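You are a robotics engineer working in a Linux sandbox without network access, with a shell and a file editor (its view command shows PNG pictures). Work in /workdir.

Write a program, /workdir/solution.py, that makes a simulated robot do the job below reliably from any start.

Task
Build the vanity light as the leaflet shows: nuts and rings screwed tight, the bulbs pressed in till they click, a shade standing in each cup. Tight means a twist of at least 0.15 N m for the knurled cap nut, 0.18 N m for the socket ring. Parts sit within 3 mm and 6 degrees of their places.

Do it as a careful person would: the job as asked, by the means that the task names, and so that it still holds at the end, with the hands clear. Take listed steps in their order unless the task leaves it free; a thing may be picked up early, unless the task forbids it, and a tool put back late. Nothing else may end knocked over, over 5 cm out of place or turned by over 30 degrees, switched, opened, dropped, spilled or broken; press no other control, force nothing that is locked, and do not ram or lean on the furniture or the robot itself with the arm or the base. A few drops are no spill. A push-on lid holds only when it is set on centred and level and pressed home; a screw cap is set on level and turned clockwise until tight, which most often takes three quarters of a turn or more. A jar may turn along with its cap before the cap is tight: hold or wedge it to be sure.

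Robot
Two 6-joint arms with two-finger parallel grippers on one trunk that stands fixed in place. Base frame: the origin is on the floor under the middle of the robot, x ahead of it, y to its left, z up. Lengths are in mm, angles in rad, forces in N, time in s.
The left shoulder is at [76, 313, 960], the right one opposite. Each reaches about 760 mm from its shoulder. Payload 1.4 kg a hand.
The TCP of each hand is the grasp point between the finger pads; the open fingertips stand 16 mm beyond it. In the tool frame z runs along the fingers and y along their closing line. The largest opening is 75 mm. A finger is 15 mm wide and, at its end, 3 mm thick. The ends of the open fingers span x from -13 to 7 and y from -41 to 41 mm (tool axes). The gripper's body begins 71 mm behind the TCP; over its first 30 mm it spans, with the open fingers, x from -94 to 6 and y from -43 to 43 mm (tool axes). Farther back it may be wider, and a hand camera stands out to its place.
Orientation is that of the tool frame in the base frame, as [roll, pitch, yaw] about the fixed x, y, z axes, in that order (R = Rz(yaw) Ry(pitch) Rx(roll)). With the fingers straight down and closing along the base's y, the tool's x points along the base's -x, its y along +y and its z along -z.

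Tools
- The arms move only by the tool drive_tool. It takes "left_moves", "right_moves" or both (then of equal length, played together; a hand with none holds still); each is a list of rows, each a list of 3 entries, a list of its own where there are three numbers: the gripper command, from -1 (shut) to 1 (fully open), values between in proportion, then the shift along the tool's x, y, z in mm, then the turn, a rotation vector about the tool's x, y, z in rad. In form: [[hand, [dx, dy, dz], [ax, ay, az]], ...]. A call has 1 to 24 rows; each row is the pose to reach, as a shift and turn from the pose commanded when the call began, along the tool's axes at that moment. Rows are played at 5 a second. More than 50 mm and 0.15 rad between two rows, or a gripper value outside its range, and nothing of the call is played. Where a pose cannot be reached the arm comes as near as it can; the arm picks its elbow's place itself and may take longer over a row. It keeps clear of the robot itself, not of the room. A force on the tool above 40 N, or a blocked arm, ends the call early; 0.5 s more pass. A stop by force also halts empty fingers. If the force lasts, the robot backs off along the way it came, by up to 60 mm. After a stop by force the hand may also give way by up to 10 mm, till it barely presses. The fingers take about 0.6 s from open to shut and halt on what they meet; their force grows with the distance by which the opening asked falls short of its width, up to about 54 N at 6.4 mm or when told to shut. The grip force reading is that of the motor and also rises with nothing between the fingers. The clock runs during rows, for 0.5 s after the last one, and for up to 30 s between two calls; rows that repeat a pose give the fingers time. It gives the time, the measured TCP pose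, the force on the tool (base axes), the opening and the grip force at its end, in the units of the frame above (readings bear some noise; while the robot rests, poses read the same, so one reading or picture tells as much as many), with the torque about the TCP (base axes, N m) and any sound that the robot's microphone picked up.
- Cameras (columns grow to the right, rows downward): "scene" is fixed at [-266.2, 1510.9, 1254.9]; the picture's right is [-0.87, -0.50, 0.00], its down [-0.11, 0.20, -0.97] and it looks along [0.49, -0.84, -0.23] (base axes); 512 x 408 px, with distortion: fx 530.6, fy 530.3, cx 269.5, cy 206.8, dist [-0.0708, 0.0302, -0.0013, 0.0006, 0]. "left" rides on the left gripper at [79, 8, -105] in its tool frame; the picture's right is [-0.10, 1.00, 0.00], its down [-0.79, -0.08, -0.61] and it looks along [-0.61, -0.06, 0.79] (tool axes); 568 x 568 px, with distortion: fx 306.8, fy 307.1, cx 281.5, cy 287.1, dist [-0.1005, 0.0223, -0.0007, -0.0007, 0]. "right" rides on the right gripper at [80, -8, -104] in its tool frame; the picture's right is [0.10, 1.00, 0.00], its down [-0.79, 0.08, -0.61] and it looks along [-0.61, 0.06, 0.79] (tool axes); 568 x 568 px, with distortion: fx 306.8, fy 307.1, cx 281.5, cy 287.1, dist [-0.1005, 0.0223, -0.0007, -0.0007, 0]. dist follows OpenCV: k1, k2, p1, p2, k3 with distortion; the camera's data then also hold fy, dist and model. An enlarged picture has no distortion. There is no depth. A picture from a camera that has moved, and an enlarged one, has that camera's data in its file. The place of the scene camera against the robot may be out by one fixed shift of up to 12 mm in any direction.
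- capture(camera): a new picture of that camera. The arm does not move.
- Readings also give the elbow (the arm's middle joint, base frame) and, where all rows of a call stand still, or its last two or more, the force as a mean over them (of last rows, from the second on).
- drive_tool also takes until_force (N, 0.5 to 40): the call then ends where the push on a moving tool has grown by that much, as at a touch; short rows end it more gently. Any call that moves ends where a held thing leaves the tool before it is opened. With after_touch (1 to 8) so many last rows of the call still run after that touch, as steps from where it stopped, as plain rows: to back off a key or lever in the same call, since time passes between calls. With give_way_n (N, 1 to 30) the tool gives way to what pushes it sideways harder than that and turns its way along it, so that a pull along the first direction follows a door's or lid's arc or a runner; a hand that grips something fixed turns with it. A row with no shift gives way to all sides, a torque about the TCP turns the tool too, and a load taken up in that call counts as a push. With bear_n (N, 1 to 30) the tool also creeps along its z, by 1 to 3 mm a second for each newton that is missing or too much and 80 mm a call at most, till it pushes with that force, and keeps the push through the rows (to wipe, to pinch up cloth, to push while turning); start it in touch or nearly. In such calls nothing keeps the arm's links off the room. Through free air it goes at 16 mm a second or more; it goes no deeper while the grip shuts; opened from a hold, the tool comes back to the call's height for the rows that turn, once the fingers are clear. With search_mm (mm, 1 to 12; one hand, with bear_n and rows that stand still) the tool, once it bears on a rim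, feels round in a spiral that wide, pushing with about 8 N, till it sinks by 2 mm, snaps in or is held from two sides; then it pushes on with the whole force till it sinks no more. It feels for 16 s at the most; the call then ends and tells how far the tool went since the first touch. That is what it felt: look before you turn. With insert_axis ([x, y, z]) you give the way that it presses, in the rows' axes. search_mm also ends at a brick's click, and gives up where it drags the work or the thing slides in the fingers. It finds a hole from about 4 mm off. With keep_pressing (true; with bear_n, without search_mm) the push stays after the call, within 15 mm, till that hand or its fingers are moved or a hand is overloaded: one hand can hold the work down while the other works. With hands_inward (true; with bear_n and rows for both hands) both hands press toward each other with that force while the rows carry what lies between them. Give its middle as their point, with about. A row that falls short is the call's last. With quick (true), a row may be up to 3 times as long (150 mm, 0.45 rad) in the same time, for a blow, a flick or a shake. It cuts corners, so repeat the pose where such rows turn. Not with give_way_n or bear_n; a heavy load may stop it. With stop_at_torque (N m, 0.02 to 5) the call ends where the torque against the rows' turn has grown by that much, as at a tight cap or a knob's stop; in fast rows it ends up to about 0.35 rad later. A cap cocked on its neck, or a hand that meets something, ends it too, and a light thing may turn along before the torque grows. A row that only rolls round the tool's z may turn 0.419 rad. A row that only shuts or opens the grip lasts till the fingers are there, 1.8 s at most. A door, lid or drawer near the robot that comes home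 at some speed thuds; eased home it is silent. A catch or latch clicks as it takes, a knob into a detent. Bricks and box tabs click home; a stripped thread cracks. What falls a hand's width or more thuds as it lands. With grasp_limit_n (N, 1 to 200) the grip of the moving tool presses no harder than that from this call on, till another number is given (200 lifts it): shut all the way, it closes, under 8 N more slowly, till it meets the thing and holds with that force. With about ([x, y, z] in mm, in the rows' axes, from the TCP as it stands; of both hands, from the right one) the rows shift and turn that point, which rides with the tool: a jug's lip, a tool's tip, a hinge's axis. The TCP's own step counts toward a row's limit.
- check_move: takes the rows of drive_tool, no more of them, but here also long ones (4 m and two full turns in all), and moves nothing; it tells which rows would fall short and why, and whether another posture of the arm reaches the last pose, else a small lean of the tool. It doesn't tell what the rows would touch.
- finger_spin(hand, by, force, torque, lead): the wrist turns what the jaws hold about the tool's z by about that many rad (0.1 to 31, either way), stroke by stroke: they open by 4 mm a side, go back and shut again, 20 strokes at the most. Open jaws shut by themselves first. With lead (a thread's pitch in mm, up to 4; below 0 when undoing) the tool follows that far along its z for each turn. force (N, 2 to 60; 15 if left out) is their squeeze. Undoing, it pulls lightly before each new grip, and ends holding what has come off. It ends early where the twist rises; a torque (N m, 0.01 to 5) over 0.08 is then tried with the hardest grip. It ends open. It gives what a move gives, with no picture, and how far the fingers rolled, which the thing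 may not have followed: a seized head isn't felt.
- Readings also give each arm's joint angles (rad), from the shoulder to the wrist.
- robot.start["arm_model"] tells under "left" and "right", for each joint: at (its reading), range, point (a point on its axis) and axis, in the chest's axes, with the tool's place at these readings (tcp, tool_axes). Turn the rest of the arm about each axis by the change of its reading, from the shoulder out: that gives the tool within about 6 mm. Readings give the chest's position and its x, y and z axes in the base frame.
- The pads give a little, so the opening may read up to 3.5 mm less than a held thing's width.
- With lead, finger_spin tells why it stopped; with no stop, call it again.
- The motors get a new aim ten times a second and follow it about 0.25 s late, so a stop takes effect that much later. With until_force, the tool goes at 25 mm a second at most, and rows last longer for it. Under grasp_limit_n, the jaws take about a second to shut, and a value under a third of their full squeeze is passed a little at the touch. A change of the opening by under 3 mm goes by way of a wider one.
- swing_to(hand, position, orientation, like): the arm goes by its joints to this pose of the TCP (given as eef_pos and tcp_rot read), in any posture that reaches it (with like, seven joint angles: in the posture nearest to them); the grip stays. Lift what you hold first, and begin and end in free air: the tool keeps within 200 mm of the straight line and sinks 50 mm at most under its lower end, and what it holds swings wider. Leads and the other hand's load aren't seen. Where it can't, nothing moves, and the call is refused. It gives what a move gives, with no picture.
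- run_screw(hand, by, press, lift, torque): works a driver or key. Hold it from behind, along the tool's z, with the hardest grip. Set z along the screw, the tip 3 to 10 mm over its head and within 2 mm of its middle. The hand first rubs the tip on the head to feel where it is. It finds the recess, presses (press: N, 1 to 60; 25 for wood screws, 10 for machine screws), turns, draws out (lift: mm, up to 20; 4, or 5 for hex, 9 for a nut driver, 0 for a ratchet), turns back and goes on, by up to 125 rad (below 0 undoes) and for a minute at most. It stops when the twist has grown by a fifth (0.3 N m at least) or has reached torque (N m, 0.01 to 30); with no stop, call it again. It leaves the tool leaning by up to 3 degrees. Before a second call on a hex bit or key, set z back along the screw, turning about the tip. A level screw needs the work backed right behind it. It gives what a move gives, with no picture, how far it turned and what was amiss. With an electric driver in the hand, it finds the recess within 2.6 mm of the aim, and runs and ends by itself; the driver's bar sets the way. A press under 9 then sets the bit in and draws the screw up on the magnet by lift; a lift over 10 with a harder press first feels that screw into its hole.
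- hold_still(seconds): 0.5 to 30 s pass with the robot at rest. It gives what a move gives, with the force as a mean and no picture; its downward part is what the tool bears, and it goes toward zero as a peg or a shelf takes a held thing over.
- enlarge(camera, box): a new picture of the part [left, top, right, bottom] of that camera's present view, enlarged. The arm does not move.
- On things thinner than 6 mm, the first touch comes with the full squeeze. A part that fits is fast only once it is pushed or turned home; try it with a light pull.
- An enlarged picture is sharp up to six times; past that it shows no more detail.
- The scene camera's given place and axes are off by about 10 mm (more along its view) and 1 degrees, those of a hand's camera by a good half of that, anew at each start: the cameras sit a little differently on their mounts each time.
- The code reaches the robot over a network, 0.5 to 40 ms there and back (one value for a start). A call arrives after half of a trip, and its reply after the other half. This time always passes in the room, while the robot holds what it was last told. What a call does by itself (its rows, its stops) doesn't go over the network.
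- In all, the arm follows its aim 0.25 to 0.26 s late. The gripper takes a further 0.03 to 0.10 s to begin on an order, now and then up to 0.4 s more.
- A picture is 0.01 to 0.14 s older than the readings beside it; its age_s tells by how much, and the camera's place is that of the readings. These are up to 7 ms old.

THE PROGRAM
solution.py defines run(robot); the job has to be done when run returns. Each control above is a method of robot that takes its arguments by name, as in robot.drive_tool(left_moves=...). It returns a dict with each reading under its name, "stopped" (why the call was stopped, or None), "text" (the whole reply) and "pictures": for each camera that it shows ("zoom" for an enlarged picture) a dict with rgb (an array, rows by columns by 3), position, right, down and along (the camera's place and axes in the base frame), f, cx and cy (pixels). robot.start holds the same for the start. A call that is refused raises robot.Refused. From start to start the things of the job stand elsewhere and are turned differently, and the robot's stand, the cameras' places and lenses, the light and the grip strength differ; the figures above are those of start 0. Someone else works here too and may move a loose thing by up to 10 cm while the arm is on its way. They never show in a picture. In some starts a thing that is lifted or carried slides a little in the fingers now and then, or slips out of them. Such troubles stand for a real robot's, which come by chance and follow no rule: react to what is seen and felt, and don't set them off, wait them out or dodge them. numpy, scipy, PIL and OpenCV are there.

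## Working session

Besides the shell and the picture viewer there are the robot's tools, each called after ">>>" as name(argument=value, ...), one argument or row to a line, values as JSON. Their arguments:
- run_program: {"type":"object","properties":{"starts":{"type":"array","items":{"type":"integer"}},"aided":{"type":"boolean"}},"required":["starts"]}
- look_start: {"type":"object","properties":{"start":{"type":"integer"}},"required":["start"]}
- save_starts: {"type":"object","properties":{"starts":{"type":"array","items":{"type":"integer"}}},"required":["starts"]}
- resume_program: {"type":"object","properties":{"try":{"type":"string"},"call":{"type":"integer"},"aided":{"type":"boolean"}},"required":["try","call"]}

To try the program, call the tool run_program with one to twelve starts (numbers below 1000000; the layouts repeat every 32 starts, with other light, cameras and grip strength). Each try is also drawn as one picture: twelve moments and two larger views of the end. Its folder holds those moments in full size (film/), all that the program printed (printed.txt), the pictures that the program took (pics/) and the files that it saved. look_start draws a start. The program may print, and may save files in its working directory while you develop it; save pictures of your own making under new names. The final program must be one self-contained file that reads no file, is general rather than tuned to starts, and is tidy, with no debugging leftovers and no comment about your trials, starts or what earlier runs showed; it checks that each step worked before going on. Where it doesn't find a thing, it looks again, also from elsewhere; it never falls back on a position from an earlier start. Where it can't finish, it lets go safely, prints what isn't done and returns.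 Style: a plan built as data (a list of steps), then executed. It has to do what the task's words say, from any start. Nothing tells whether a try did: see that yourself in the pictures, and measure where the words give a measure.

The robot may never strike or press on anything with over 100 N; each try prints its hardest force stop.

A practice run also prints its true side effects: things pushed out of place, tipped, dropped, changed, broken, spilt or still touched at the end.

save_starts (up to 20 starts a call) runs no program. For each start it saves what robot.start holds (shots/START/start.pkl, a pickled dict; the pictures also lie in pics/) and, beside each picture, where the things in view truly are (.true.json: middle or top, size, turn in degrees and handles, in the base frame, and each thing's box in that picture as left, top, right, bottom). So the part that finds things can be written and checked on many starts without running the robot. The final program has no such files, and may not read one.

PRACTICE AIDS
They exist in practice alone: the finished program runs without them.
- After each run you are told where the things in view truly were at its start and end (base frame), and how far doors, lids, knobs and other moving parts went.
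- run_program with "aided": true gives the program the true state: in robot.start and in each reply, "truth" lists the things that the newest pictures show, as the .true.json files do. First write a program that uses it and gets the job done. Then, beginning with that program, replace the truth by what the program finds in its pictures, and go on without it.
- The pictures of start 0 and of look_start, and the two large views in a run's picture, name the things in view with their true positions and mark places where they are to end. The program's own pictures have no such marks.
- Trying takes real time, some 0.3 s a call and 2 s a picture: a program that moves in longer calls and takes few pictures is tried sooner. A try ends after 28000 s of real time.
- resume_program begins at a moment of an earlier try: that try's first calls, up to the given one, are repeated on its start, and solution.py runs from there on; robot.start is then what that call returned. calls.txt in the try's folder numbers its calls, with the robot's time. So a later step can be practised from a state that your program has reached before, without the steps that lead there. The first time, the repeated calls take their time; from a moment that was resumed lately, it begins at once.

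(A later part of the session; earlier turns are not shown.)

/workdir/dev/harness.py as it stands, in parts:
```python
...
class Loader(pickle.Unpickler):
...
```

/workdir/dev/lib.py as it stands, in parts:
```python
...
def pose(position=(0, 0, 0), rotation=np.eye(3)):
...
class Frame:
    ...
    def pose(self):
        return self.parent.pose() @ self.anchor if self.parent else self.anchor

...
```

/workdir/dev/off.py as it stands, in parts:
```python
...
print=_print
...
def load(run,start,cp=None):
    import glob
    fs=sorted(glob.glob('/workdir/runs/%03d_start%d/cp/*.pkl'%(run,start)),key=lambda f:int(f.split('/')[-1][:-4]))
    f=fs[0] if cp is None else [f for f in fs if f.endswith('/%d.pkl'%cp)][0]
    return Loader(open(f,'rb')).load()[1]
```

```bash
cd /workdir/dev; cat src/i_skills.py | head -c 29000
```

```text
# --------------------------------------------------------------------------
# The worker: looking round, fetching parts and fitting them
# --------------------------------------------------------------------------

# Places to look at, ahead of and beside the base's middle, with the heading, slant and distance of the look.
LOOKS = np.array([(-60, 0, -0.5, 0.7, 450), (-40, 30, -1.3, 0.5, 380), (-50, 60, 0.1, 0.45, 330),
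                  (-20, -20, -0.8, 0.85, 300), (-170, 40, 0.45, 0.25, 330), (-150, 230, 0, 0.25, 340),
                  (70, 260, 0, 0.65, 370), (-70, 260, -1.3, 0.5, 360), (-10, 200, -0.7, 0.45, 330)])
LOOK_SPREAD = np.array([40, 40, 0.35, 0.12, 30])
# The fixtures: where to expect each from the base's middle, its turn, and how far off that may be.
FIXTURES = [('table', (-280, 0, 0), 0, on_table(8, 0.01)),
            ('left leaflet', (55, 195, 0), 0, np.array([12, 12, 0.1, 0.002, 0.04, 0.005])),
            ('right leaflet', (55, -195, 0), 0, np.array([12, 12, 0.1, 0.002, 0.04, 0.005])),
            ('rack', (-90, 0, 0), -np.pi / 2, on_table(10, 0.03))]
GRIP_PLAY = np.array([1.0, 0.1, 1.0, 0.005, 0.03, 0.005])  # how a part can move between the pads
TIGHT_TWIST = 0.32  # N m, about twice what the leaflet asks for
BACK_SWING, MOST_TURNS = 10.0, 15
SLOT_PLAY = 0.22  # rad that a bulb can turn to either side in its socket, with the give of the pads
# Tries at a mouth: how many times as short of it to begin, how far aside, with which turn and with which push.
TRIES = [(1, 0, 0, 3.2), (1.3, 0, 0.06, 4), (1.2, 1, -0.06, 4), (1.2, -1, 0.12, 4.8), (1.5, 0, -0.12, 4.8), (1, 0, 0, 5.5)]


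class Worker:
    def __init__(self, robot, needed):
        """`needed` lists the kind and the place of each part of the lamp."""
        self.scene = Scene(robot)
        self.planner = Planner(self.scene)
        self.scene.base = self.scene.add('base', pose((560, -40, TABLE_HEIGHT), about(UP, -np.pi / 2)), on_table(55, 0.03))
        self.needed, self.mounted, self.fixtures = needed, {}, []
        self.troubles = (Trouble, robot.Refused, np.linalg.LinAlgError)

    def beside_base(self, place, yaw=0.0):
        return self.scene.base.pose() @ pose(rotation=about(UP, np.pi / 2)) @ pose(place, about(UP, yaw))

    def offset(self, part, place):
        """Where a part is from a pose on the base."""
        return (inverse(self.scene.base.pose() @ place) @ part.pose())[:3, 3]

    def report(self, *what):
        pass

    # Getting about

    def park(self, arm):
        parked = arm.solve(pose((300, 450 * arm.sign, 1020), tool_axes(0, 0.2)))
        if np.abs(arm.joints - parked).max() > 0.1:
            path = self.planner.way(arm, parked)
            if path is None:
                raise Trouble(f'the {arm.side} arm has no clear way out')
            arm.go(path)

    def travel(self, arm, joints):
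        self.park(arm.partner)
        path = self.planner.way(arm, joints)
        if path is None:
            raise Trouble(f'the {arm.side} arm has no clear way')
        arm.go(path)

    # Looking

    def look_at(self, arm, target, heading, slant, distance):
        """A picture of a place, which also calibrates the arm on the base; None if that fails."""
        joints = self.planner.viewpoint(arm, target, heading * arm.sign, slant, distance, TABLE_HEIGHT + 160)
        if joints is None or self.planner.way(arm, joints) is None:
            return None
        arm.grip = FULL_OPENING
        self.travel(arm, joints)
        view = arm.picture()
        self.scene.see_fingers(view)
        tries, enough = (2, GOOD_FIT) if arm.calibrated else (30, SURE_FIT)
        arm.calibrated |= self.scene.observe(view, [self.scene.base], 10000, tries, enough).get(self.scene.base, 0) > enough
        return view if arm.calibrated else None

    def look_round(self, arm, looks):
        """Pictures of places near the base, one after the other."""
        self.park(arm.partner)
        for ahead, aside, *look in looks:
            if view := self.look_at(arm, self.beside_base((ahead, aside * arm.sign, 0))[:3, 3], *look):
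                yield view

    def look_closely(self, suspect):
        """A survey of enlarged pictures of a suspected part."""
        survey, (middle, radius) = Survey(self.scene, 0.8), BOUNDS[suspect.kind]
        middle = carry(suspect.where, middle)
        for arm in sorted(self.scene.arms, key=lambda arm: -arm.sign * middle[1]):
            self.park(arm.partner)
            for heading in (-1.2, 0.8, -0.2):
                if len(survey.snapshots) < 3 and self.look_at(arm, middle, heading, 0.6, 280):
                    survey.keep(arm.close_up(middle, 70 + 2 * radius))
            if len(survey.snapshots) > 1:
                break
        return survey

    def find_base(self, looks):
        for arm in self.scene.arms:
            if any(self.look_round(arm, looks)):
                self.fixtures = [self.scene.add(kind, self.beside_base(place, yaw), on_table(1), self.scene.base)
                                 for kind, place, yaw, _ in FIXTURES]
                self.scene.table = self.fixtures[0]
                return
        raise Trouble('the base is not in sight')

    def take_stock(self):
        """Brings the scene up to date; while parts are missing, looks again from other places."""
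        for stray in (0, 1, 1.5):
            looks = LOOKS + stray * LOOK_SPREAD * self.scene.random.normal(size=LOOKS.shape)
            if not self.fixtures:
                self.find_base(looks)
            survey = Survey(self.scene)
            for arm in self.scene.arms:
                for view in self.look_round(arm, looks):
                    survey.keep(view)
            if not self.find_parts(survey):
                return

    def find_parts(self, survey):
        """Keeps the standing parts that the survey confirms and seeks the others; returns the kinds not found."""
        for part in self.scene.loose():
            where = part.pose()
            if not is_upright(where) or not survey.refit(part, where, resting_spread(part.kind, where, 2), GOOD_FIT):
                self.scene.things.remove(part)
        known = Counter(thing.kind for thing in self.scene.things)
        missing = list((Counter(kind for kind, _ in self.needed) - known).elements())
        self.fit_fixtures(survey)
        if 'bar' in missing:
            survey.accept(survey.find_bar(self.beside_base((-220, 0, 0), -np.pi / 2)), missing)
        survey.find_upright(missing)
        self.fit_fixtures(survey)
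        for kind in sorted(set(missing) & set(FOOT_RADIUS)):
            for suspect in survey.suspects(kind):
                close = self.look_closely(suspect)
                close.accept(close.find_attitudes(suspect), missing)
                if kind not in missing:
                    break
        self.report('missing', missing)
        return missing

    def fit_fixtures(self, survey):
        for thing, (_, place, yaw, spread) in zip(self.fixtures, FIXTURES):
            survey.refit(thing, self.beside_base(place, yaw), spread, FAIR_FIT)

    def sight_lamp(self, arm):
        """Calibrates an arm on the lamp in its present posture."""
        view, landmarks = arm.picture(), self.scene.landmarks()
        for cup in landmarks[:-1]:
            cup.loosen(on_table(0.3) * [1, 1, 0, 0, 0, 0])
        if max(self.scene.observe(view, landmarks, tries=3, enough=FAIR_FIT).values(), default=1) < FAIR_FIT:
            arm.doubt()
            self.scene.observe(view, landmarks, 10000, 12)

    def check_around(self, arm, point):
        """Makes sure that the loose parts near a point still stand where they stood."""
        fits = self.scene.observe(arm.picture(), [self.scene.base] + self.scene.loose(), tries=3)
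        for part, quality in fits.items():
            if part is not self.scene.base and quality < GOOD_FIT and length(part.middle() - point) < 200:
                self.measure(arm, part, [part], resting_spread(part.kind, part.pose(), 1.5), 0.25)

    def measure(self, arm, part, things, spread, enough=GOOD_FIT, axes=None):
        """Fits a part and some other things in a close view, more widely if the first try fails; a hidden part passes."""
        view = arm.picture() if part.kind == 'bar' else arm.close_up(part.middle(), max(100, 2.6 * part.radius))
        for widening, tries in ((1, 1), (3, 8)):
            part.loosen(widening * np.asarray(spread), axes)
            fits = self.scene.observe(view, things, tries=tries)
            if fits.get(part, 0) > enough or (part not in fits and tries == 1):
                return view
            things = [part]
        raise Trouble(f'the {part.kind} is not where it should be')

    def inspect(self, arm, play, spin_too=False):
        """Measures the carried part against the base."""
        view = self.measure(arm, arm.held, [*self.scene.landmarks(), arm.held], GRIP_PLAY * play, FAIR_FIT, arm.pose() @ pose(PINCH))
        if spin_too and arm.held.kind == 'bulb':
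            self.scene.find_spin(view, arm.held)

    # Taking and leaving

    def settle(self, arm, tool):
        """Takes the pinch the last few millimetres down, without touching what is below."""
        wanted = tool @ pose(PINCH)
        for _ in range(3):
            lowered = arm.trimmed(pose(PINCH), wanted, [9, 9, 0.1, 9, 9, 9], SHOULDER)
            miss = difference(wanted, arm.pose(lowered) @ pose(PINCH))[:3]
            if abs(miss @ tool[:3, 1]) < 2 and abs(miss @ np.cross(tool[:3, 1], UP)) < 1.5:
                break
            arm.steady(arm.trimmed(pose(PINCH), wanted, [0.3, 0.3, 0.1, 0.01, 0.01, 0.02], SHOULDER + SMOOTH_JOINTS))
        arm.sink((arm.pose() @ pose(PINCH) - wanted)[2, 3])

    def pick(self, arm, part, grasp):
        """Takes a part; returns False instead if a closer look shows it turned otherwise than the grasp assumes."""
        handling, assumed = HANDLING[part.kind], part.pose()
        hover = arm.solve(raised(assumed @ grasp, HOVER))
        arm.grip = opening_for(part.kind)
        if np.abs(arm.joints - hover).max() > 0.1:
            self.travel(arm, self.planner.drawn_back(arm, hover, TABLE_HEIGHT + 150, 0)[0])
            self.check_around(arm, part.middle())
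        self.travel(arm, hover)
        view = self.measure(arm, part, [part], resting_spread(part.kind, part.pose(), 1))
        if part.kind == 'bulb' and not part.examined:
            self.scene.find_spin(view, part)
            part.examined = True
            if length(difference(part.pose(), assumed)[3:]) > 0.15:
                return False
        arm.glide(arm.before_sinking(part.pose() @ grasp, 6))
        self.measure(arm, part, [part], resting_spread(part.kind, part.pose(), 0.5), FAIR_FIT)
        self.settle(arm, part.pose() @ grasp)
        self.report('grasp', difference(part.pose() @ grasp @ pose(PINCH), arm.pose() @ pose(PINCH)))
        arm.set_grip(0, handling.squeeze)
        if abs(arm.opening - handling.width + 1) > 4:
            raise Trouble(f'the fingers missed the {part.kind}')
        part.came_from = part.pose()
        self.take_over(arm, part)
        arm.glide(raised(arm.pose(), HOVER), 14)
        return True

    @staticmethod
    def take_over(arm, part):
        """Notes that a part now rides on the hand, centred between the pads."""
        pinch = arm.pose() @ pose(PINCH)
        gripped = carry(inverse(part.pose()), pinch[:3, 3]) * ([1, 0, 1] if part.kind == 'bar' else UP)
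        off_centre = carry(inverse(pinch) @ part.pose(), gripped)[1]
        part.put(shifted(part.pose(), -off_centre * pinch[:3, 1]), [1, 0.3, 1, 0.02, 0.04, 0.03], arm, pinch)
        arm.held = part

    def let_go(self, arm, where, rise):
        """Opens the hand from a part that comes to rest at this pose, and draws it up."""
        part, arm.held = arm.held, None
        part.put(where, on_table(1, 0.02), self.scene.base)
        part.examined = False
        arm.release(opening_for(part.kind))
        arm.glide(raised(arm.pose(), rise), 14)

    def set_down(self, arm, placing=None):
        """Leaves the carried part on a free spot, if possible on one from which it can go to its place."""
        part = arm.held
        options = [(20 * DETOUR, part.came_from)]
        placing = 0 * GRASPS[part.kind][0][..., 0, 0] if placing is None else placing
        for spot, _, onward in self.planner.stopovers(part, part.came_from, placing):
            cost, spin = self.planner.best_spin(arm, spot)
            options.append((cost + onward, spot @ spin))
        spot = min(options, key=lambda option: option[0])[1]
        self.travel(arm, arm.solve(shifted(spot, 25 * UP) @ inverse(part.anchor)))
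        self.scene.observe(arm.picture(), [self.scene.base] + [other for other in self.scene.loose() if other is not part])
        self.inspect(arm, 2)
        arm.glide(arm.before_sinking(spot @ inverse(part.anchor), 6))
        self.settle(arm, shifted(spot, -UP) @ inverse(part.anchor))
        self.let_go(arm, shifted(spot, (part.pose() - spot)[:3, 3] * [1, 1, 0]), HOVER)

    def move_aside(self, part):
        """Takes a part to a free spot, if it can be taken."""
        placing = self.planner.grasp_costs(part.kind, *self.planner.placement(part.kind, dict(self.needed)[part.kind]))
        for _ in range(2):
            cost, arm, grasp = self.planner.detour(part, placing)
            self.report('detour', cost, part)
            if np.isfinite(cost) and self.pick(arm, part, grasp):
                self.inspect(arm, 2, True)
                return self.set_down(arm, placing)

    def make_room(self, *_):
        """Moves aside each part that the growing lamp would hem in."""
        for part in self.planner.hemmed_in([key for key in self.needed if key not in self.mounted]):
            self.move_aside(part)

    def fetch(self, kind, x):
        """Takes a part in such a way that it can go to its place; returns the arm and the part's turn there."""
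        places = [x] + [other for key, other in self.needed if key == kind and other != x and (kind, other) not in self.mounted]
        for _ in range(6):
            part, (cost, arm, grasp) = self.planner.choose(kind, places)
            self.report('choice', arm.side, cost, np.degrees(np.arctan2(-grasp[2, 0], -grasp[2, 2])), grasp[:3, 3])
            if not self.pick(arm, part, grasp):
                continue
            self.inspect(arm, 2, True)
            cost, spin = self.planner.best_spin(arm, *self.planner.placement(kind, x))
            if cost < DETOUR:
                return arm, spin
            self.set_down(arm, self.planner.grasp_costs(kind, *self.planner.placement(kind, x)))
        raise Trouble(f'no grasp suits the {kind}')

    # Fitting

    def over(self, arm, place, height):
        """The tool pose that holds the carried part this high over a pose on the base."""
        return shifted(self.scene.base.pose() @ place, height * UP) @ inverse(arm.held.anchor)

    def aimed(self, arm, place):
        """Joints near the present ones that put the carried part at a pose on the base."""
        turns = {'bar': [0.004, 0.02, 0.001], 'bulb': [0.02, 0.02, 0.01]}.get(arm.held.kind, [0.02, 0.02, 0.05])
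        return arm.trimmed(arm.held.anchor, self.scene.base.pose() @ place, [0.1] * 3 + turns, SHOULDER + SMOOTH_JOINTS)

    def upright(self, arm, place):
        """Joints that hold the carried part upright at the level of a pose on the base, over where it now is."""
        return arm.solve(self.over(arm, place @ pose(self.offset(arm.held, place) * [1, 1, 0]), 0))

    def enter(self, arm, mouth):
        """Slants the carried part so that its low edge drops in, drags it till it catches, and rights it."""
        part, fit = arm.held, FITS[arm.held.kind]
        facing = (inverse(self.scene.base.pose()) @ arm.pose() @ arm.camera.anchor)[:3, 2] * [1, 1, 0]
        facing = unit({'bar': LEFT, 'bulb': np.sign(facing)}.get(part.kind, facing))
        way = facing * np.sign(fit.short)
        for short, aside, yaw, push in TRIES:
            start = mouth[:3, 3] - short * fit.short * facing + aside * np.cross(facing, UP)
            axes = about(np.cross(facing, UP), fit.slant) @ about(UP, yaw * (part.kind == 'bulb')) @ mouth[:3, :3]
            arm.glide(arm.before_sinking(self.over(arm, pose(start, axes), 0), 8), 8)
            self.inspect(arm, 0.7)
            arm.drag(self.aimed(arm, pose(start - UP, axes)), self.scene.base.pose()[:3, :3] @ way, short * abs(fit.short) + fit.beyond, push)
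            self.report('dragged', short, difference(part.pose(), self.scene.base.pose() @ mouth), arm.reply[arm.side + '_contact_force'])
            if length(self.offset(part, mouth)[:2]) < 8:
                depth = np.clip(self.offset(part, mouth)[2], -9, -5)
                turned = shifted(mouth, depth * UP) @ pose(rotation=about(UP, yaw * (part.kind == 'bulb')))
                arm.wriggle(self.upright(arm, turned), push / 2)
                self.report('righted', difference(part.pose(), self.scene.base.pose() @ mouth))
                self.inspect(arm, [0.7, 0.7, 0.7, 0.7, 1.5, 0.7])
                self.report('entered', difference(part.pose(), self.scene.base.pose() @ mouth), arm.camera.pose()[:3, 2])
                offset = self.offset(part, mouth)
                if offset[2] < -2.7 and length(offset[:2]) < fit.astray:
                    return
            arm.glide(shifted(arm.pose(), (9 - min(self.offset(part, mouth)[2], 0)) * UP), 6)
        raise Trouble(f'the {part.kind} did not go on')

    def lower(self, arm, place):
        """Works the carried part down as far as the fingers can follow; let go there, it slides home."""
        heights = np.arange(0, 25, 2.0)
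        joints = arm.solve(np.array([self.over(arm, place, height) for height in heights]))
        gaps = np.minimum(*(self.scene.clearance(arm, joints, opening) for opening in (arm.opening, opening_for(arm.held.kind))))
        lowest, before = max(heights[gaps < 2] + 2, default=0), np.inf
        for _ in range(12):
            height = self.offset(arm.held, place)[2]
            stuck = height > before - 4
            self.report('lowered', lowest, self.offset(arm.held, place))
            if height < lowest + (9 if stuck else 3.5):
                return
            if stuck:
                arm.glide(self.over(arm, place, height + 6), 6)
                self.inspect(arm, 2)
            arm.wriggle(arm.solve(self.over(arm, place, max(height - 15, lowest - 1))))
            before = height
        raise Trouble(f'the {arm.held.kind} is stuck on its way down')

    def press_home(self, arm, place):
        """Pushes the carried part in, ever harder and leaning it either way, till it clicks."""
        forward = unit(np.cross((inverse(self.scene.base.pose()) @ arm.pose())[:3, 1], UP))
        for force, shift in ((4, 0), (6, 0), (7, 2.5), (7, -2.5), (8, 5), (8, -5)):
            if arm.held.clicked:
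                return
            arm.wriggle(arm.solve(self.over(arm, shifted(place, shift * forward), 0)), force)
            self.report('home', force, self.offset(arm.held, place), arm.reply[arm.side + '_contact_force'])
        if not arm.held.clicked:
            raise Trouble(f'the {arm.held.kind} did not click')

    def straighten(self, arm):
        """Turns a seated bulb, lightly held, against one side of its slot and then back to the middle."""
        axis = pose(arm.held.pose()[:3, 3])
        angles = SLOT_PLAY * np.add.outer([1, 0, -1, -1, -1, -0.5, 0], [0, 1, -1])
        tools = axis @ pose(rotation=about(UP, angles)) @ inverse(axis) @ arm.pose()
        costs = self.planner.costs(arm, tools, arm.opening)
        self.report('turns', costs)
        if np.isfinite(costs).any():
            with suppress(Slip):
                arm.set_grip(0, 9)
                arm.follow(arm.solve(tools[:, costs.argmin()]))

    def in_place(self, part, x, lowest, highest):
        """Whether a part stands upright at its place, with its foot between two heights; a bulb must have clicked."""
        where = inverse(self.scene.base.pose()) @ part.pose()
        play = 5 if part.kind == 'bulb' else 2.5
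        self.report('seat', where[:3, 3] - [x, 0, lowest], part)
        return (length(where[:2, 3] - [x, 0]) < 3.5 and lowest - play < where[2, 3] < highest + play and where[2, 2] > 0.99
                and (part.clicked or part.kind != 'bulb'))

    def check_seat(self, arm, part, x, lowest, highest):
        """Looks at a part on the lamp, and counts it as mounted only if it is in place."""
        part.fitted = False
        self.mounted.pop((part.kind, x), None)
        self.sight_lamp(arm)
        spread = [0.5, 0.5, 1.5 + (highest - lowest) / 3, 0.01, 0.01, 0.005]
        self.measure(arm, part, [*self.scene.landmarks(), part], spread, FAIR_FIT)
        if not self.in_place(part, x, lowest, highest):
            raise Trouble(f'the {part.kind} does not sit in its place')
        self.note_mounted(part, x, lowest, highest)

    def note_mounted(self, part, x, lowest, highest):
        """Takes a part to stand upright at its place, within the play that it has there."""
        along, across, height = self.offset(part, pose((x, 0, 0)))
        foot = np.clip([x + along, across, height], [x - 0.8, -0.8, lowest], [x + 0.8, 0.8, highest])
        spread = [0.6, 0.6, 0.2 + (highest - lowest) / 4, 0.003, 0.003, 0.003]
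        part.put(self.scene.base.pose() @ pose(foot), spread, self.scene.base)
        part.fitted, self.mounted[part.kind, x] = True, part

    def put_on(self, kind, x):
        fit = FITS[kind]
        for part in self.scene.loose():
            if part.kind == kind and self.in_place(part, x, fit.seat, fit.rest):
                return self.note_mounted(part, x, fit.seat, fit.rest)
        for part in self.scene.loose():
            offset = self.offset(part, pose((x, 0, PAN_TOP)))
            if offset[2] > 0 and length(offset[:2]) < 30 + part.radius:
                self.move_aside(part)
        arm, spin = self.fetch(kind, x)
        part = arm.held
        clear, mouth, rest = (pose((x, 0, height)) @ spin for height in fit[:3])
        self.travel(arm, arm.solve(self.over(arm, clear, 18)))
        self.sight_lamp(arm)
        self.inspect(arm, 2, True)
        if fit.clear > fit.mouth:
            arm.glide(self.over(arm, mouth, 22))
        part.clicked = False
        self.enter(arm, mouth)
        if kind == 'bulb':
            self.press_home(arm, rest)
            self.straighten(arm)
        else:
            self.lower(arm, rest)
        self.let_go(arm, self.scene.base.pose() @ rest, fit.clear + 12 - fit.rest)
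        self.check_seat(arm, part, x, fit.rest, fit.rest)

    def screw_tight(self, kind, x):
        if (kind, x) not in self.mounted:
            self.put_on(kind, x)
        part, fit, screwing = self.mounted[kind, x], FITS[kind], SCREWING[kind]
        arm, tools = self.planner.stroke(kind, x)
        arm.grip = screwing.apart
        self.travel(arm, arm.solve(raised(self.scene.base.pose() @ tools[0], HOVER)))
        self.check_seat(arm, part, x, fit.seat, fit.rest + 1.5)
        tools = self.scene.base.pose() @ tools
        arm.glide(raised(tools[0], BACK_SWING))
        arm.follow(spaced(arm.solve(raised(tools, BACK_SWING)), 44))
        idle, lift, stroke = arm.twist(), 0.0, STROKE_STEP * (len(tools) - 1)
        self.report('stroke', arm.side, stroke, idle, arm.pose()[2, :3])
        for _ in np.arange(0, MOST_TURNS * 2 * np.pi, stroke):
            lift = np.clip(lift + 0.7 * self.swing_back(arm, tools, lift, screwing.apart), -6, 6)
            twist = arm.turn_shut(arm.solve(tools), screwing.shut) - idle
            self.report('turned', _ + stroke, twist, arm.opening, arm.reply[arm.side + '_finger_force'], lift, ((arm.pose() - tools[-1]) @ pose(PINCH))[:3, 3])
            if twist > 0.13:
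                self.swing_back(arm, tools, lift, screwing.apart)
                if self.tighten(arm, arm.solve(tools), idle):
                    break
        else:
            raise Trouble(f'the {kind} turns without getting tight')
        arm.release(screwing.apart)
        self.swing_back(arm, tools, BACK_SWING, screwing.apart)
        arm.glide(raised(arm.pose(), HOVER - BACK_SWING), 14)
        part.put(self.scene.base.pose() @ pose((x, 0, fit.seat)), [0.3, 0.3, 1, 0, 0, 0], self.scene.base)
        self.check_seat(arm, part, x, fit.seat, fit.seat)

    def swing_back(self, arm, tools, lift, opening):
        """Takes the open hand in an arc back to the start of a stroke; returns how much too low it ends."""
        arc = arm.solve(raised(tools, BACK_SWING))
        way_back = spaced([arm.joints, *arc[:np.argmin(length(arc - arm.joints)) + 1][::-1]], 46)
        descent = np.linspace(arc[0], arm.solve(raised(tools[0], lift)), 4)
        arm.release(opening, [*way_back, *descent[1:], descent[-1]])
        self.report('back', ((arm.pose() - tools[0]) @ pose(PINCH))[:3, 3])
        if ((arm.pose() - tools[0]) @ pose(PINCH))[2, 3] > max(lift, 0) + 8:  # a finger stands on the part
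            arm.glide(raised(tools[0], 2 * BACK_SWING))
            arm.glide(raised(tools[0], lift), 6)
        return ((tools[0] - arm.pose()) @ pose(PINCH))[2, 3]

    def tighten(self, arm, path, idle):
        """One stroke in small steps with the hardest grip; says if the twist got high enough."""
        try:
            arm.set_grip(0, 200)
            for joints in spaced(path, 10):
                arm.follow([joints])
                self.report('tighten', arm.twist() - idle)
                if arm.twist() - idle > TIGHT_TWIST:
                    return True
        except Slip:
            pass
        return False
```

```bash
cd /workdir/dev; cat src/i_skills.py | tail -c +29001; cat src/j_plan.py
```

```text
    # Getting out of trouble

    def withdraw(self, arm):
        """Frees a hand: what it still holds is set down on the table, and the arm is parked."""
        part = arm.held
        if part and arm.opening < HANDLING[part.kind].width - 5:
            arm.held = None
            part.put(part.pose(), on_table(1), self.scene.base)
        if not arm.held and arm.grip < arm.opening - 1:
            arm.release(arm.opening + 12)
        height = TABLE_HEIGHT + 150 + (part.radius if arm.held else 0)
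        if arm.pose()[2, 3] < height:
            arm.go([self.planner.drawn_back(arm, arm.joints, z, 0)[0] for z in np.linspace(arm.pose()[2, 3], height, 6)], 14)
        if arm.held:
            self.set_down(arm)
        self.park(arm)

    def stand_clear(self, arm):
        """Frees a hand for good; a part that cannot be taken away is left where it is."""
        for _ in range(3):
            try:
                return self.withdraw(arm)
            except self.troubles as trouble:
                print(f'stand clear: {trouble}')
        arm.release(FULL_OPENING)

    def carry_out(self, step):
        """Does one step; after trouble it frees the hands, looks round and tries again, if possible in another way."""
        for arm in self.scene.arms:
            arm.mishaps = arm.mishaps[:0]
        for attempt in range(ATTEMPTS):
            try:
                if attempt:
                    for arm in sorted(self.scene.arms, key=lambda arm: abs(arm.pose()[1, 3])):
                        self.withdraw(arm)
                if attempt or not self.fixtures:
                    self.take_stock()
                step.action(self, step.kind, step.place)
                return True
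            except self.troubles as trouble:
                print(f'{describe(step)}: {trouble}')
                for arm in self.scene.arms:
                    arm.mishaps = np.vstack([arm.mishaps, arm.joints])
        return False


# --------------------------------------------------------------------------
# The job, in the leaflet's order. A place is measured along the base from its middle.
# --------------------------------------------------------------------------

Step = namedtuple('Step', 'action kind place')

LAMPS = (0.0, -110.0, 110.0)
ATTEMPTS = 5
PLAN = [
    Step(Worker.make_room, None, None),
    Step(Worker.put_on, 'bar', 0.0),
    *(Step(action, 'nut', x) for x in STUDS for action in (Worker.put_on, Worker.screw_tight)),
    *(Step(Worker.put_on, 'sleeve', x) for x in LAMPS),
    *(Step(Worker.put_on, 'cup', x) for x in LAMPS),
    *(Step(action, 'ring', x) for x in LAMPS for action in (Worker.put_on, Worker.screw_tight)),
    *(Step(Worker.put_on, 'bulb', x) for x in LAMPS),
    *(Step(Worker.put_on, 'shade', x) for x in LAMPS),
]


def describe(step):
    return step.action.__name__.replace('_', ' ') + (f' the {step.kind} at {step.place:+.0f} mm' if step.kind else '')


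def run(robot):
    worker = Worker(robot, list(dict.fromkeys((step.kind, step.place) for step in PLAN if step.kind)))
    steps = list(PLAN)
    while steps and worker.carry_out(steps[0]):
        steps.pop(0)
    for arm in worker.scene.arms:
        worker.stand_clear(arm)
    print('Not done: ' + '; '.join(map(describe, steps)) if steps else 'The lamp is built.')
```

```bash
cd /workdir/dev; cat harness.py; cat p11.py; cat x14.py; cat off.py; ls ../runs | tail -30
```

```text
# ---------------- development harness ----------------
import pickle,io,os,time,traceback,json
np.set_printoptions(precision=2,suppress=True,linewidth=200,sign=' ')
DEV=dict(calls=0,t=0,pics=0,robot=None,overlays=True)
def say(*a):
    with open('log.txt','a') as f: print('%4d %6.1f'%(DEV['calls'],DEV['t']),*[('%.2f'%x if isinstance(x,float) else '' if isinstance(x,Thing) else x) for x in a],file=f)
def tw(v): return np.r_[v[:3],np.degrees(v[3:])]
class Proxy:
    def __init__(s,r): s.start=r.start;s.Refused=r.Refused
    def __reduce__(s): return (get_proxy,())
    def __getattr__(s,name):
        def call(**k):
            try: r=getattr(DEV['robot'],name)(**k)
            except s.Refused as e: say('REFUSED',name,str(e)[:300]);raise
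            finally: DEV['calls']+=1
            DEV['t']=r.get('t',DEV['t']);DEV['last']=r
            if r.get('truth'): DEV['truth']=r['truth']
            extra=[l for l in r.get('text','').split('\n') if l and not l.startswith(('t:','left_','right_','chest','left joints','right joints')) and name not in('capture','enlarge')]
            if extra or r.get('stopped'): say('  TEXT',name,r.get('stopped'),' | '.join(extra)[:400])
            return r
        return call
def get_proxy(): return DEV['proxy']
def overlay(s,view,things,cam=None):
    cam=view.arm.camera.pose();hands=s.hands(cam);im=view.rgb.copy()
    for t in things:
        o=view.outline(t.shape,inverse(cam)@t.pose(),s.blockers(cam,t.middle(),t.radius,t)+hands)
        for p in o.pixels: cv2.circle(im,tuple(np.int32(p*16)),16,(0,255,0) if t.kind!='base' else (0,120,255),-1,cv2.LINE_AA,4)
    return im
def wrap(cls,name,after=None,before=None):
    if not hasattr(cls,name): return
    f=getattr(cls,name);static=isinstance(cls.__dict__.get(name),staticmethod)
    def g(*a,**k):
        m=before(*a,**k) if before else None
        try: r=f(*a,**k)
        except Trouble as e:
            if not getattr(e,'told',0): say('TROUBLE in',name,e);e.told=1
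            raise
        if after: after(r,m,*a,**k)
        return r
    setattr(cls,name,staticmethod(g) if static else g)
def _obs(r,m,s,view,things,*a,**k):
    say('  see',view.arm.side[0],'wide' if view.distortion.any() else 'zoom',' '.join('%s%.2f'%(t.kind[:3],q) for t,q in r.items()))
    if DEV['overlays']:
        os.makedirs('ov',exist_ok=True);cv2.imwrite('ov/%04d.jpg'%DEV['calls'],overlay(s,view,things)[...,::-1],[1,88])
wrap(Scene,'observe',_obs)
def _fol(r,m,arm,path,*a,**k):
    T=arm.pose();W=arm.pose(np.array(path[-1]))
    say('  mv',arm.side[0],len(path),'at',T[:3,3].round(0),'asked',((path[-1]-m)*1e3).round(0),'err',((arm.joints-path[-1])*1e3).round(0),(T-W)[:3,3].round(1),'lag',((arm.aim-arm.joints)*1e3).round(0),'F',arm.reply[arm.side+'_contact_force'],'w',arm.opening)
wrap(Arm,"follow",_fol,lambda arm,*a,**k:arm.joints.copy())
wrap(Arm,'set_grip',lambda r,m,arm,*a,**k:say('  grip',arm.side[0],a,arm.opening,arm.reply[arm.side+'_finger_force']))
def brief(x):
    if isinstance(x,Arm): return x.side
    if isinstance(x,Thing): return '%s(%d,%d,%d)'%(x.kind,*x.pose()[:3,3])
    if isinstance(x,(int,float,str)): return str(x)[:12]
    if hasattr(x,'kind'): return x.kind
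    return ''
for _n in ('take_stock','find_base','pick','set_down','enter','lower','let_go','withdraw','tighten','check_around','fetch','check_seat','press_home','make_room','move_aside','straighten'):
    wrap(Worker,_n,None,lambda *a,_n=_n,**k:say(_n,' '.join(brief(x) for x in a[1:])))
wrap(Worker,'take_stock',lambda r,m,w:say('scene',[brief(t) for t in w.scene.things]))
_print=print
def print(*a,**k):
    if not k: say('PRINT',*a)
    _print(*a,**k)
def truly(w,part=None):
    part=part or next((a.held for a in w.scene.arms if a.held),None)
    ts=[t for t in DEV.get('truth',[]) if part and t['name'].endswith(part.kind)]
    if not ts: return ''
    b=w.scene.base.pose()[:3,3];tb=np.array([np.round((b[0]-40)/50)*50+40,np.round((b[1]-20)/50)*50+20,740])
    t=min(ts,key=lambda t:length(np.subtract(t['centre'],part.middle())))
    return 'TRUE %s foot %d tilt %d yaw %d BEL %s'%((t['centre']-tb)[:2],t['foot_top_z'][0]-740,t['tilt'],t['yaw'],(part.middle()-b).round(1)[:2])+' %.1f'%(part.pose()[2,3]-b[2])
Worker.report=lambda s,*a:say('  >>',*[tw(x) if isinstance(x,np.ndarray) and x.shape==(6,) else x for x in a],truly(s) if a[0] in('entered','lowered','home') else truly(s,a[-1]) if isinstance(a[-1],Thing) else '')
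Arm.report=lambda s,*a:say('    >',*a)
class Loader(pickle.Unpickler):
    def find_class(s,module,name):
        if module=='DEVMAIN': return globals()[name]
        return super().find_class(module,name)
import sys,types
_m=sys.modules['DEVMAIN']=types.ModuleType('DEVMAIN')
for _k,_v in list(globals().items()):
    if (isinstance(_v,type) and _v.__module__==Worker.__module__) or _k=='get_proxy': _v.__module__='DEVMAIN';setattr(_m,_k,_v)
class Saver(pickle.Pickler):
    def persistent_id(s,o): return 'REFUSED' if o is getattr(DEV['robot'],'Refused',0) else next((k for k,v in SHAPES.items() if v is o),None) if isinstance(o,Shape) else None
Loader.persistent_load=lambda s,k:getattr(DEV['robot'],'Refused',KeyError) if k=='REFUSED' else SHAPES[k]
def checkpoint(w,tag,**extra):
    os.makedirs('cp',exist_ok=True);Saver(open('cp/%d.pkl'%DEV['calls'],'wb')).dump((DEV['calls'],w,extra));say('CHECKPOINT',tag,'cpu %.0f'%time.process_time())
def begin(robot,resume=None):
    DEV['robot']=robot;DEV['proxy']=Proxy(robot)
    if resume:
        DEV['calls'],w,extra=Loader(open(resume,'rb')).load();return w,extra
    return Worker(DEV['proxy'],list(dict.fromkeys((s.kind,s.place) for s in PLAN if s.kind))),{}
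def guarded(f):
    def run(robot):
        try: f(robot)
        except Exception: say(traceback.format_exc());_print(traceback.format_exc()[-300:])
    return run
def steps(w,todo):
    for i in todo:
        say('STEP',i,describe(PLAN[i]));checkpoint(w,'step %d'%i,step=i)
        if not w.carry_out(PLAN[i]): return False
    checkpoint(w,'end');return True
def _spin0(s,view,b): return (b.pose(),inverse(view.arm.camera.pose())@b.pose())
def _spin1(r,m,s,view,b):
    ts=[t for t in DEV.get('truth',[]) if t['name'].endswith('bulb')]
    yaw=lambda T:np.degrees(np.arctan2(T[1,0],T[0,0]))
    t=min(ts,key=lambda t:length(np.subtract(t['centre'],b.middle()))) if ts else None
    if t is None or length(np.subtract(t['centre'],b.middle()))>25: return say('  SPIN',yaw(m[0]),yaw(b.pose()))
    err=lambda T:(yaw(T)-t['yaw']+90)%180-90
    say('  SPIN','held' if view.arm.held else 'free','before %.0f after %.0f'%(err(m[0]),err(b.pose())))
    os.makedirs('spin',exist_ok=True)
    pickle.dump(dict(pic=dict(rgb=view.rgb,f=view.focal[0],cx=view.centre[0],cy=view.centre[1]),seen=m[1],err=err(m[0]),held=bool(view.arm.held),opening=view.arm.opening,hand=inverse(view.arm.pose())@view.arm.camera.pose()),open('spin/%d.pkl'%DEV['calls'],'wb'))
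wrap(Scene,'find_spin',_spin1,_spin0)
def _ff(sv,kind):
    os.makedirs('sv',exist_ok=True);[x.view.fields.clear() for x in sv.snapshots];Saver(open('sv/%d.pkl'%DEV['calls'],'wb')).dump((sv.scene,[tuple(x) for x in sv.snapshots],kind));say('FALLEN?',kind if isinstance(kind,str) else ('suspect',kind.kind,'%.2f'%kind.quality,carry(kind.where,BOUNDS[kind.kind][0]).round(0),kind.where[:3,2]))
wrap(Survey,'suspects',None,_ff)
wrap(Survey,'find_attitudes',lambda r,m,sv,s:[say('FOUND','%.2f'%f.quality,carry(f.where,BOUNDS[f.kind][0]).round(0),f.where[:3,2],sv.has_room(f.kind,f.where),len(sv.snapshots)) for f in sorted(r,key=lambda f:-f.quality)[:2]],_ff)
Arm.mishaps=np.zeros((0,6));Worker.troubles=(Trouble,)
exec(open('/workdir/dev/off.py').read())
import glob
rows=[]
for d in sorted(glob.glob('/workdir/runs/03[24]_start*')+glob.glob('/workdir/runs/029_start*')):
    fs=sorted(glob.glob(d+'/cp/*.pkl'),key=lambda f:int(f.split('/')[-1][:-4]))
    w=Loader(open(fs[-1],'rb')).load()[1];s=w.scene;b=s.base.pose()[:3,3];tb=np.array([np.round((b[0]-40)/50)*50+40,np.round((b[1]-20)/50)*50+20,740])
    for a in s.arms:
        m=a.mount.pose()[:3,3]-a.given_mount[:3,3]+tb-b
        q=np.array([-0.45*a.sign,0.7,0,-1.3,0,0]);e=(a.pose(q)-a.given_pose(q))[:3,3]+tb-b
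        if a.side=='right' or 0: print(d[-11:],a.side[0],'mount',m.round(0),'off',(a.errors[0]*1e3).round(0),'tcp err',e.round(0))
        rows.append(np.r_[m,a.errors[0]*1e3,a.sign])
R=np.array(rows);print(np.corrcoef(R[:,:9].T).round(1)[:3])
@guarded
def run(robot):
    w,_=begin(robot,'/workdir/runs/032_start7/cp/40.pkl');s=w.scene;arm=s.arms[1]
    w.travel(arm,np.array([238,850,-576,-738,555,1237])/1e3)
    for k,q in enumerate([[238,850,-576,-738,555,1237],[232,950,-770,-600,560,1239],[232,1050,-957,-475,562,1239],[232,1100,-1060,-380,562,1239],[232,1050,-957,-680,562,1239],[232,1100,-1060,-680,562,1239],[232,850,-576,-475,562,1239],[232,850,-576,-330,562,1239],[232,850,-576,-330,0,1239],[232,850,-576,-330,0,0]]):
        arm.go([np.array(q)/1e3],20,rest=3)
        v=arm.picture();r=DEV['last'];cam=arm.camera.pose();best=None
        for i in range(14):
            B=shifted(s.base.pose(),s.random.normal(size=3)*[8,3,5]);root=adjoint(inverse(B)@arm.pose())*[3,3,3,.02,.02,.02]
            fit=track(v,SHAPES['base'],inverse(cam)@B,root@root.T,s.hands(cam),3000)
            if fit and (best is None or fit.quality>best.quality): best=fit
        true=s.base.pose()@inverse(best.pose)@inverse(arm.camera.anchor)
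        say('Q',(arm.joints*1e3).round(),'lag',((arm.aim-arm.joints)*1e3).round(),'F',arm.reply['right_contact_force'],'fit %.2f'%best.quality,tw(difference(true,arm.pose())).round(1),arm.reply.get('chest position'))
        if k in (0,3): DEV['proxy'].enlarge(camera='scene',box=[170,90,370,290])
import sys;sys.path.insert(0,'/workdir')
import importlib.util,os
src=open('/workdir/dev/lib.py').read()+open('/workdir/dev/harness.py').read()
exec(compile(src,'libh','exec'))
print=_print
DEV['proxy']=None
def load(run,start,cp=None):
    import glob
    fs=sorted(glob.glob('/workdir/runs/%03d_start%d/cp/*.pkl'%(run,start)),key=lambda f:int(f.split('/')[-1][:-4]))
    f=fs[0] if cp is None else [f for f in fs if f.endswith('/%d.pkl'%cp)][0]
    return Loader(open(f,'rb')).load()[1]
029_start10
029_start13
029_start14
029_start3
029_start6
029_start8
029_start9
030_start1
030_start2
030_start4
030_start7
031_start2
032_start1
032_start11
032_start12
032_start14
032_start2
032_start4
032_start5
032_start7
033_start7
034_start15
034_start33
034_start39
034_start41
034_start42
034_start43
034_start44
034_start46
035_start7
```

```bash
cd /workdir/dev; grep ' Q ' ../runs/035_start7/log.txt | cut -c1-220; python3 p11.py; cat > p12.py <<'E'
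exec(open('/workdir/dev/off.py').read())
import glob
for d in sys.argv[1:]:
    fs=sorted(glob.glob('/workdir/runs/'+d+'/cp/*.pkl'),key=lambda f:int(f.split('/')[-1][:-4]))
    for f in fs[1::3]:
        w=Loader(open(f,'rb')).load()[1];s=w.scene;b=s.base.pose()[:3,3];tb=np.array([np.round((b[0]-40)/50)*50+40,np.round((b[1]-20)/50)*50+20,740])
        print(f[-9:],*['| m %s o %s s %s'%((a.mount.pose()[:3,3]-a.given_mount[:3,3]+tb-b).round(0),(a.errors[0]*1e3).round(0),(a.errors[1]*1e3).round(0)) for a in s.arms])
E
python3 p12.py 032_start1 029_start8
```

```text
  43   66.8 Q [ 236.  846. -578. -733.  553. 1237.] lag [ -2.  25. -17.  10.  13.  11.] F [-9.5, -1.3, -2.2] fit 0.71 [-0.6 -0.8 -0.7 -0.  -0.3  0.2] [0.0, -0.0, 959.9]
  46   68.9 Q [ 234.  944. -765. -602.  553. 1239.] lag [ -7.  27. -24.  17.  18.  11.] F [-8.6, -1.9, -2.0] fit 0.69 [-3.1 -0.4 -1.6  0.1 -0.3  0.2] [0.0, -0.0, 959.9]
  48   70.9 Q [ 234. 1051. -959. -467.  555. 1239.] lag [ -7.  20. -17.   7.  18.   0.] F [-9.2, -2.4, -2.2] fit 0.22 [ 4.9 -3.7  1.3  0.4  0.5  0.2] [0.0, -0.0, 959.9]
  50   72.9 Q [  234.  1094. -1015.  -381.   560.  1239.] lag [ -6.  27. -64.  16.  13.  -0.] F [-19.5, -2.8, -4.6] fit 0.67 [-15.3  -3.2  -6.3   0.   -0.3   0.3] [0.0, -0.0, 959.9]
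  53   75.7 Q [ 233. 1053. -951. -681.  560. 1239.] lag [ -6. -30.   7. -14.  13.   0.] F [9.0, 1.6, 1.0] fit 0.74 [-8.3 -2.1 -5.3 -0.2  0.2  0.3] [0.0, -0.0, 959.9]
  55   78.1 Q [  233.  1128. -1024.  -645.   560.  1239.] lag [ -5.  -7. -55. -20.  13.  -0.] F [-22.8, -4.2, -7.1] fit 0.21 [-8.1  7.3 -4.6 -0.9  3.8 -0. ] [0.0, -0.0, 959.9]
/029_start0 r mount [ 3.  4. -1.] off [  3.  -7.  -1.  27. -30. -22.] tcp err [-2. -2. -3.]
029_start10 r mount [ 3. -2. -1.] off [-1. -8.  2.  6. 19.  4.] tcp err [-1. -3. -1.]
029_start13 r mount [-1. -1. -1.] off [ 4. -6. -2. -5.  2. 20.] tcp err [-1. -1.  0.]
029_start14 r mount [-9. -2.  1.] off [  8.  -1.   6. -38. -11. -14.] tcp err [-5.  3.  4.]
/029_start3 r mount [ 1.  0. -3.] off [ 10. -12. -10.  19. -32. -43.] tcp err [-2.  1. -1.]
/029_start6 r mount [-12.  -9.   0.] off [ -7.   6.  -7. -52.  57. -23.] tcp err [-4.  1.  8.]
/029_start8 r mount [17. -3. -4.] off [-12.  -2. -11.  78.  42. -25.] tcp err [  0. -10. -11.]
/029_start9 r mount [16.  2. -1.] off [  7.  -2.   9.  64. -20.  38.] tcp err [ 0. -9. -9.]
/032_start1 r mount [ 6.  3. -1.] off [-4.  5. -1. 32. -5. -6.] tcp err [-1. -4. -4.]
032_start11 r mount [-7. -7.  1.] off [  6.  -9.   1. -38.   9. -67.] tcp err [-4.  3.  5.]
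032_start12 r mount [-2. -1. -2.] off [  7.  -7.   4.  -9. -20. -57.] tcp err [-3.  1.  1.]
032_start14 r mount [-8. -1. -3.] off [  5.  -7.  -3. -26. -11. -12.] tcp err [-2.  2.  5.]
/032_start2 r mount [-1.  5.  0.] off [ 10. -10.   6.  -2. -48. -10.] tcp err [-2.  1.  0.]
/032_start4 r mount [-5. -1.  1.] off [  2.  -5.   2. -24.  15.  74.] tcp err [-2.  1.  2.]
/032_start5 r mount [ 6.  0. -2.] off [  4.   5.   1.  18.   1.  66.] tcp err [ 2. -5. -4.]
/032_start7 r mount [24.  3. -2.] off [-6. -5.  8. 82.  9. 55.] tcp err [  3. -13. -12.]
034_start15 r mount [10.  1. -2.] off [  2. -13.  13.  32.  -9. -37.] tcp err [-1. -5. -5.]
034_start33 r mount [ 7.  2. -2.] off [-2.  2.  1. 34. -5. -9.] tcp err [-0. -4. -4.]
034_start39 r mount [21.  4. -8.] off [-12.  -0.  -8. 101.  12.  57.] tcp err [  4. -13. -12.]
034_start41 r mount [16.  4. -2.] off [  3.   2.   7.  66. -20.  38.] tcp err [  0.  -8. -10.]
034_start42 r mount [ 2. -2. -1.] off [-2. -5. -1.  7. 19.  4.] tcp err [-1. -3. -2.]
034_start43 r mount [-7. -6.  1.] off [  4.  -8.  -2. -37.   9. -66.] tcp err [-3.  2.  5.]
034_start44 r mount [-2. -1. -2.] off [  7. -11.   4.  -9. -20. -59.] tcp err [-2.  1.  2.]
034_start46 r mount [-8. -1. -2.] off [  5.  -4.  -8. -24. -10.  -6.] tcp err [-3.  2.  6.]
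[[ 1.   0.6 -0.5 -0.2  0.1  0.1  1.  -0.2  0.4]
 [ 0.6  1.  -0.4  0.1  0.1  0.2  0.6 -0.7  0.5]
 [-0.5 -0.4  1.   0.3  0.   0.3 -0.6  0.  -0.3]]
cp/67.pkl | m [ 3.  1. -1.] o [ -3.   1.   0.   9.  -7. -40.] s [ 0.  1.  0.  9.  1. -0.] | m [ 8.  3. -3.] o [-3. -5.  7. 32. -6. -5.] s [ 0.  1.  1.  9.  6.  0.]
p/186.pkl | m [ 3.  1. -2.] o [ -4.  -0.  -3.  13.  -7. -40.] s [  0.   1.   0.  10.   2.   0.] | m [ 7.  2. -3.] o [-2. -2.  7. 33. -6. -6.] s [ 0.  1. -1. 13.  7.  0.]
p/395.pkl | m [ 2.  1. -2.] o [ -3.  10.  -5.  13.  -7. -41.] s [  0.   1.   0.  11.   6.   0.] | m [ 8.  2. -2.] o [-1.  1.  9. 32. -6. -8.] s [ 0.  1. -1. 12. 13.  0.]
p/475.pkl | m [ 2.  1. -2.] o [ -4.  10.  -6.  13.  -6. -42.] s [  0.   1.   0.  10.   5.   0.] | m [ 8.  2. -2.] o [-1.  2.  7. 32. -6. -8.] s [ 0.  1. -0. 11. 12.  0.]
p/567.pkl | m [ 2.  1. -2.] o [ -3.  10.  -6.  13.  -7. -42.] s [  0.   1.   0.  10.   7.   0.] | m [ 8.  2. -2.] o [-1.  2.  6. 33. -6. -7.] s [ 0.  1. -0. 12. 13.  0.]
p/654.pkl | m [ 2.  1. -2.] o [ -3.  10.  -6.  13.  -7. -42.] s [  0.   1.   0.  10.   9.   0.] | m [ 8.  2. -2.] o [-1.  2.  6. 33. -6. -7.] s [ 0.  1. -0. 12. 13.  0.]
p/758.pkl | m [ 2.  1. -2.] o [ -2.  10.  -5.  13.  -8. -43.] s [  0.   1.   0.  10.   9.   0.] | m [ 8.  2. -2.] o [-1.  2.  5. 33. -6. -6.] s [ 0.  1. -0. 11. 16.  0.]
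/1017.pkl | m [ 3.  1. -2.] o [ -3.   9.  -4.  13.  -7. -43.] s [ 0.  1. -0. 11. 11.  0.] | m [ 7.  3. -1.] o [-4.  6. -1. 33. -5. -6.] s [  0.   1.   1.   9.  18.   0.]
cp/64.pkl | m [10.  5. -2.] o [  8.   1.  10.  28. -62. -31.] s [ 0.  0.  1.  6.  3. -0.] | m [18. -4. -4.] o [ -9. -10.  -2.  77.  40. -30.] s [ 0.  1.  1.  5.  4. -0.]
p/178.pkl | m [ 8.  5.  0.] o [ 11.   2.  13.  25. -63. -30.] s [ 0.  1.  0.  7.  7.  0.] | m [18. -5. -4.] o [ -9.  -8.  -2.  77.  42. -27.] s [ 0.  1.  1.  7.  4. -0.]
p/284.pkl | m [ 8.  5.  0.] o [ 11.   3.  10.  25. -63. -32.] s [ 0.  1.  0.  8.  6.  0.] | m [18. -5. -4.] o [ -8.  -2.  -7.  78.  42. -28.] s [ 0.  1.  1.  5.  5.  0.]
p/362.pkl | m [ 8.  4.  0.] o [ 12.   2.  12.  26. -64. -33.] s [ 0.  1. -0.  8.  6. -0.] | m [18. -5. -4.] o [ -9.  -3.  -6.  78.  41. -27.] s [ 0.  1.  1.  5.  4.  0.]
p/454.pkl | m [ 7.  4.  0.] o [ 13.   3.  12.  26. -64. -33.] s [ 0.  1. -0.  8.  5. -0.] | m [18. -5. -4.] o [ -9.  -5.  -6.  79.  41. -26.] s [ 0.  1.  1.  4. 11. -0.]
p/557.pkl | m [ 8.  4.  0.] o [ 12.   3.  11.  26. -64. -34.] s [ 0.  1.  0.  7. 12. -0.] | m [17. -4. -4.] o [-10.  -5.  -6.  79.  41. -26.] s [  0.   1.   1.   4.  11.   0.]
p/672.pkl | m [ 8.  4.  0.] o [ 13.   3.   9.  26. -64. -35.] s [ 0.  1.  1.  8. 13. -0.] | m [17. -4. -4.] o [-10.  -2. -11.  79.  41. -24.] s [  0.   1.   2.   7.  19.   0.]
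p/752.pkl | m [ 8.  4.  1.] o [ 12.   5.   8.  25. -64. -36.] s [  0.   1.   1.   8.  14.   0.] | m [17. -3. -4.] o [-12.  -4. -10.  79.  42. -25.] s [  0.   1.   1.   7.  18.   0.]
```

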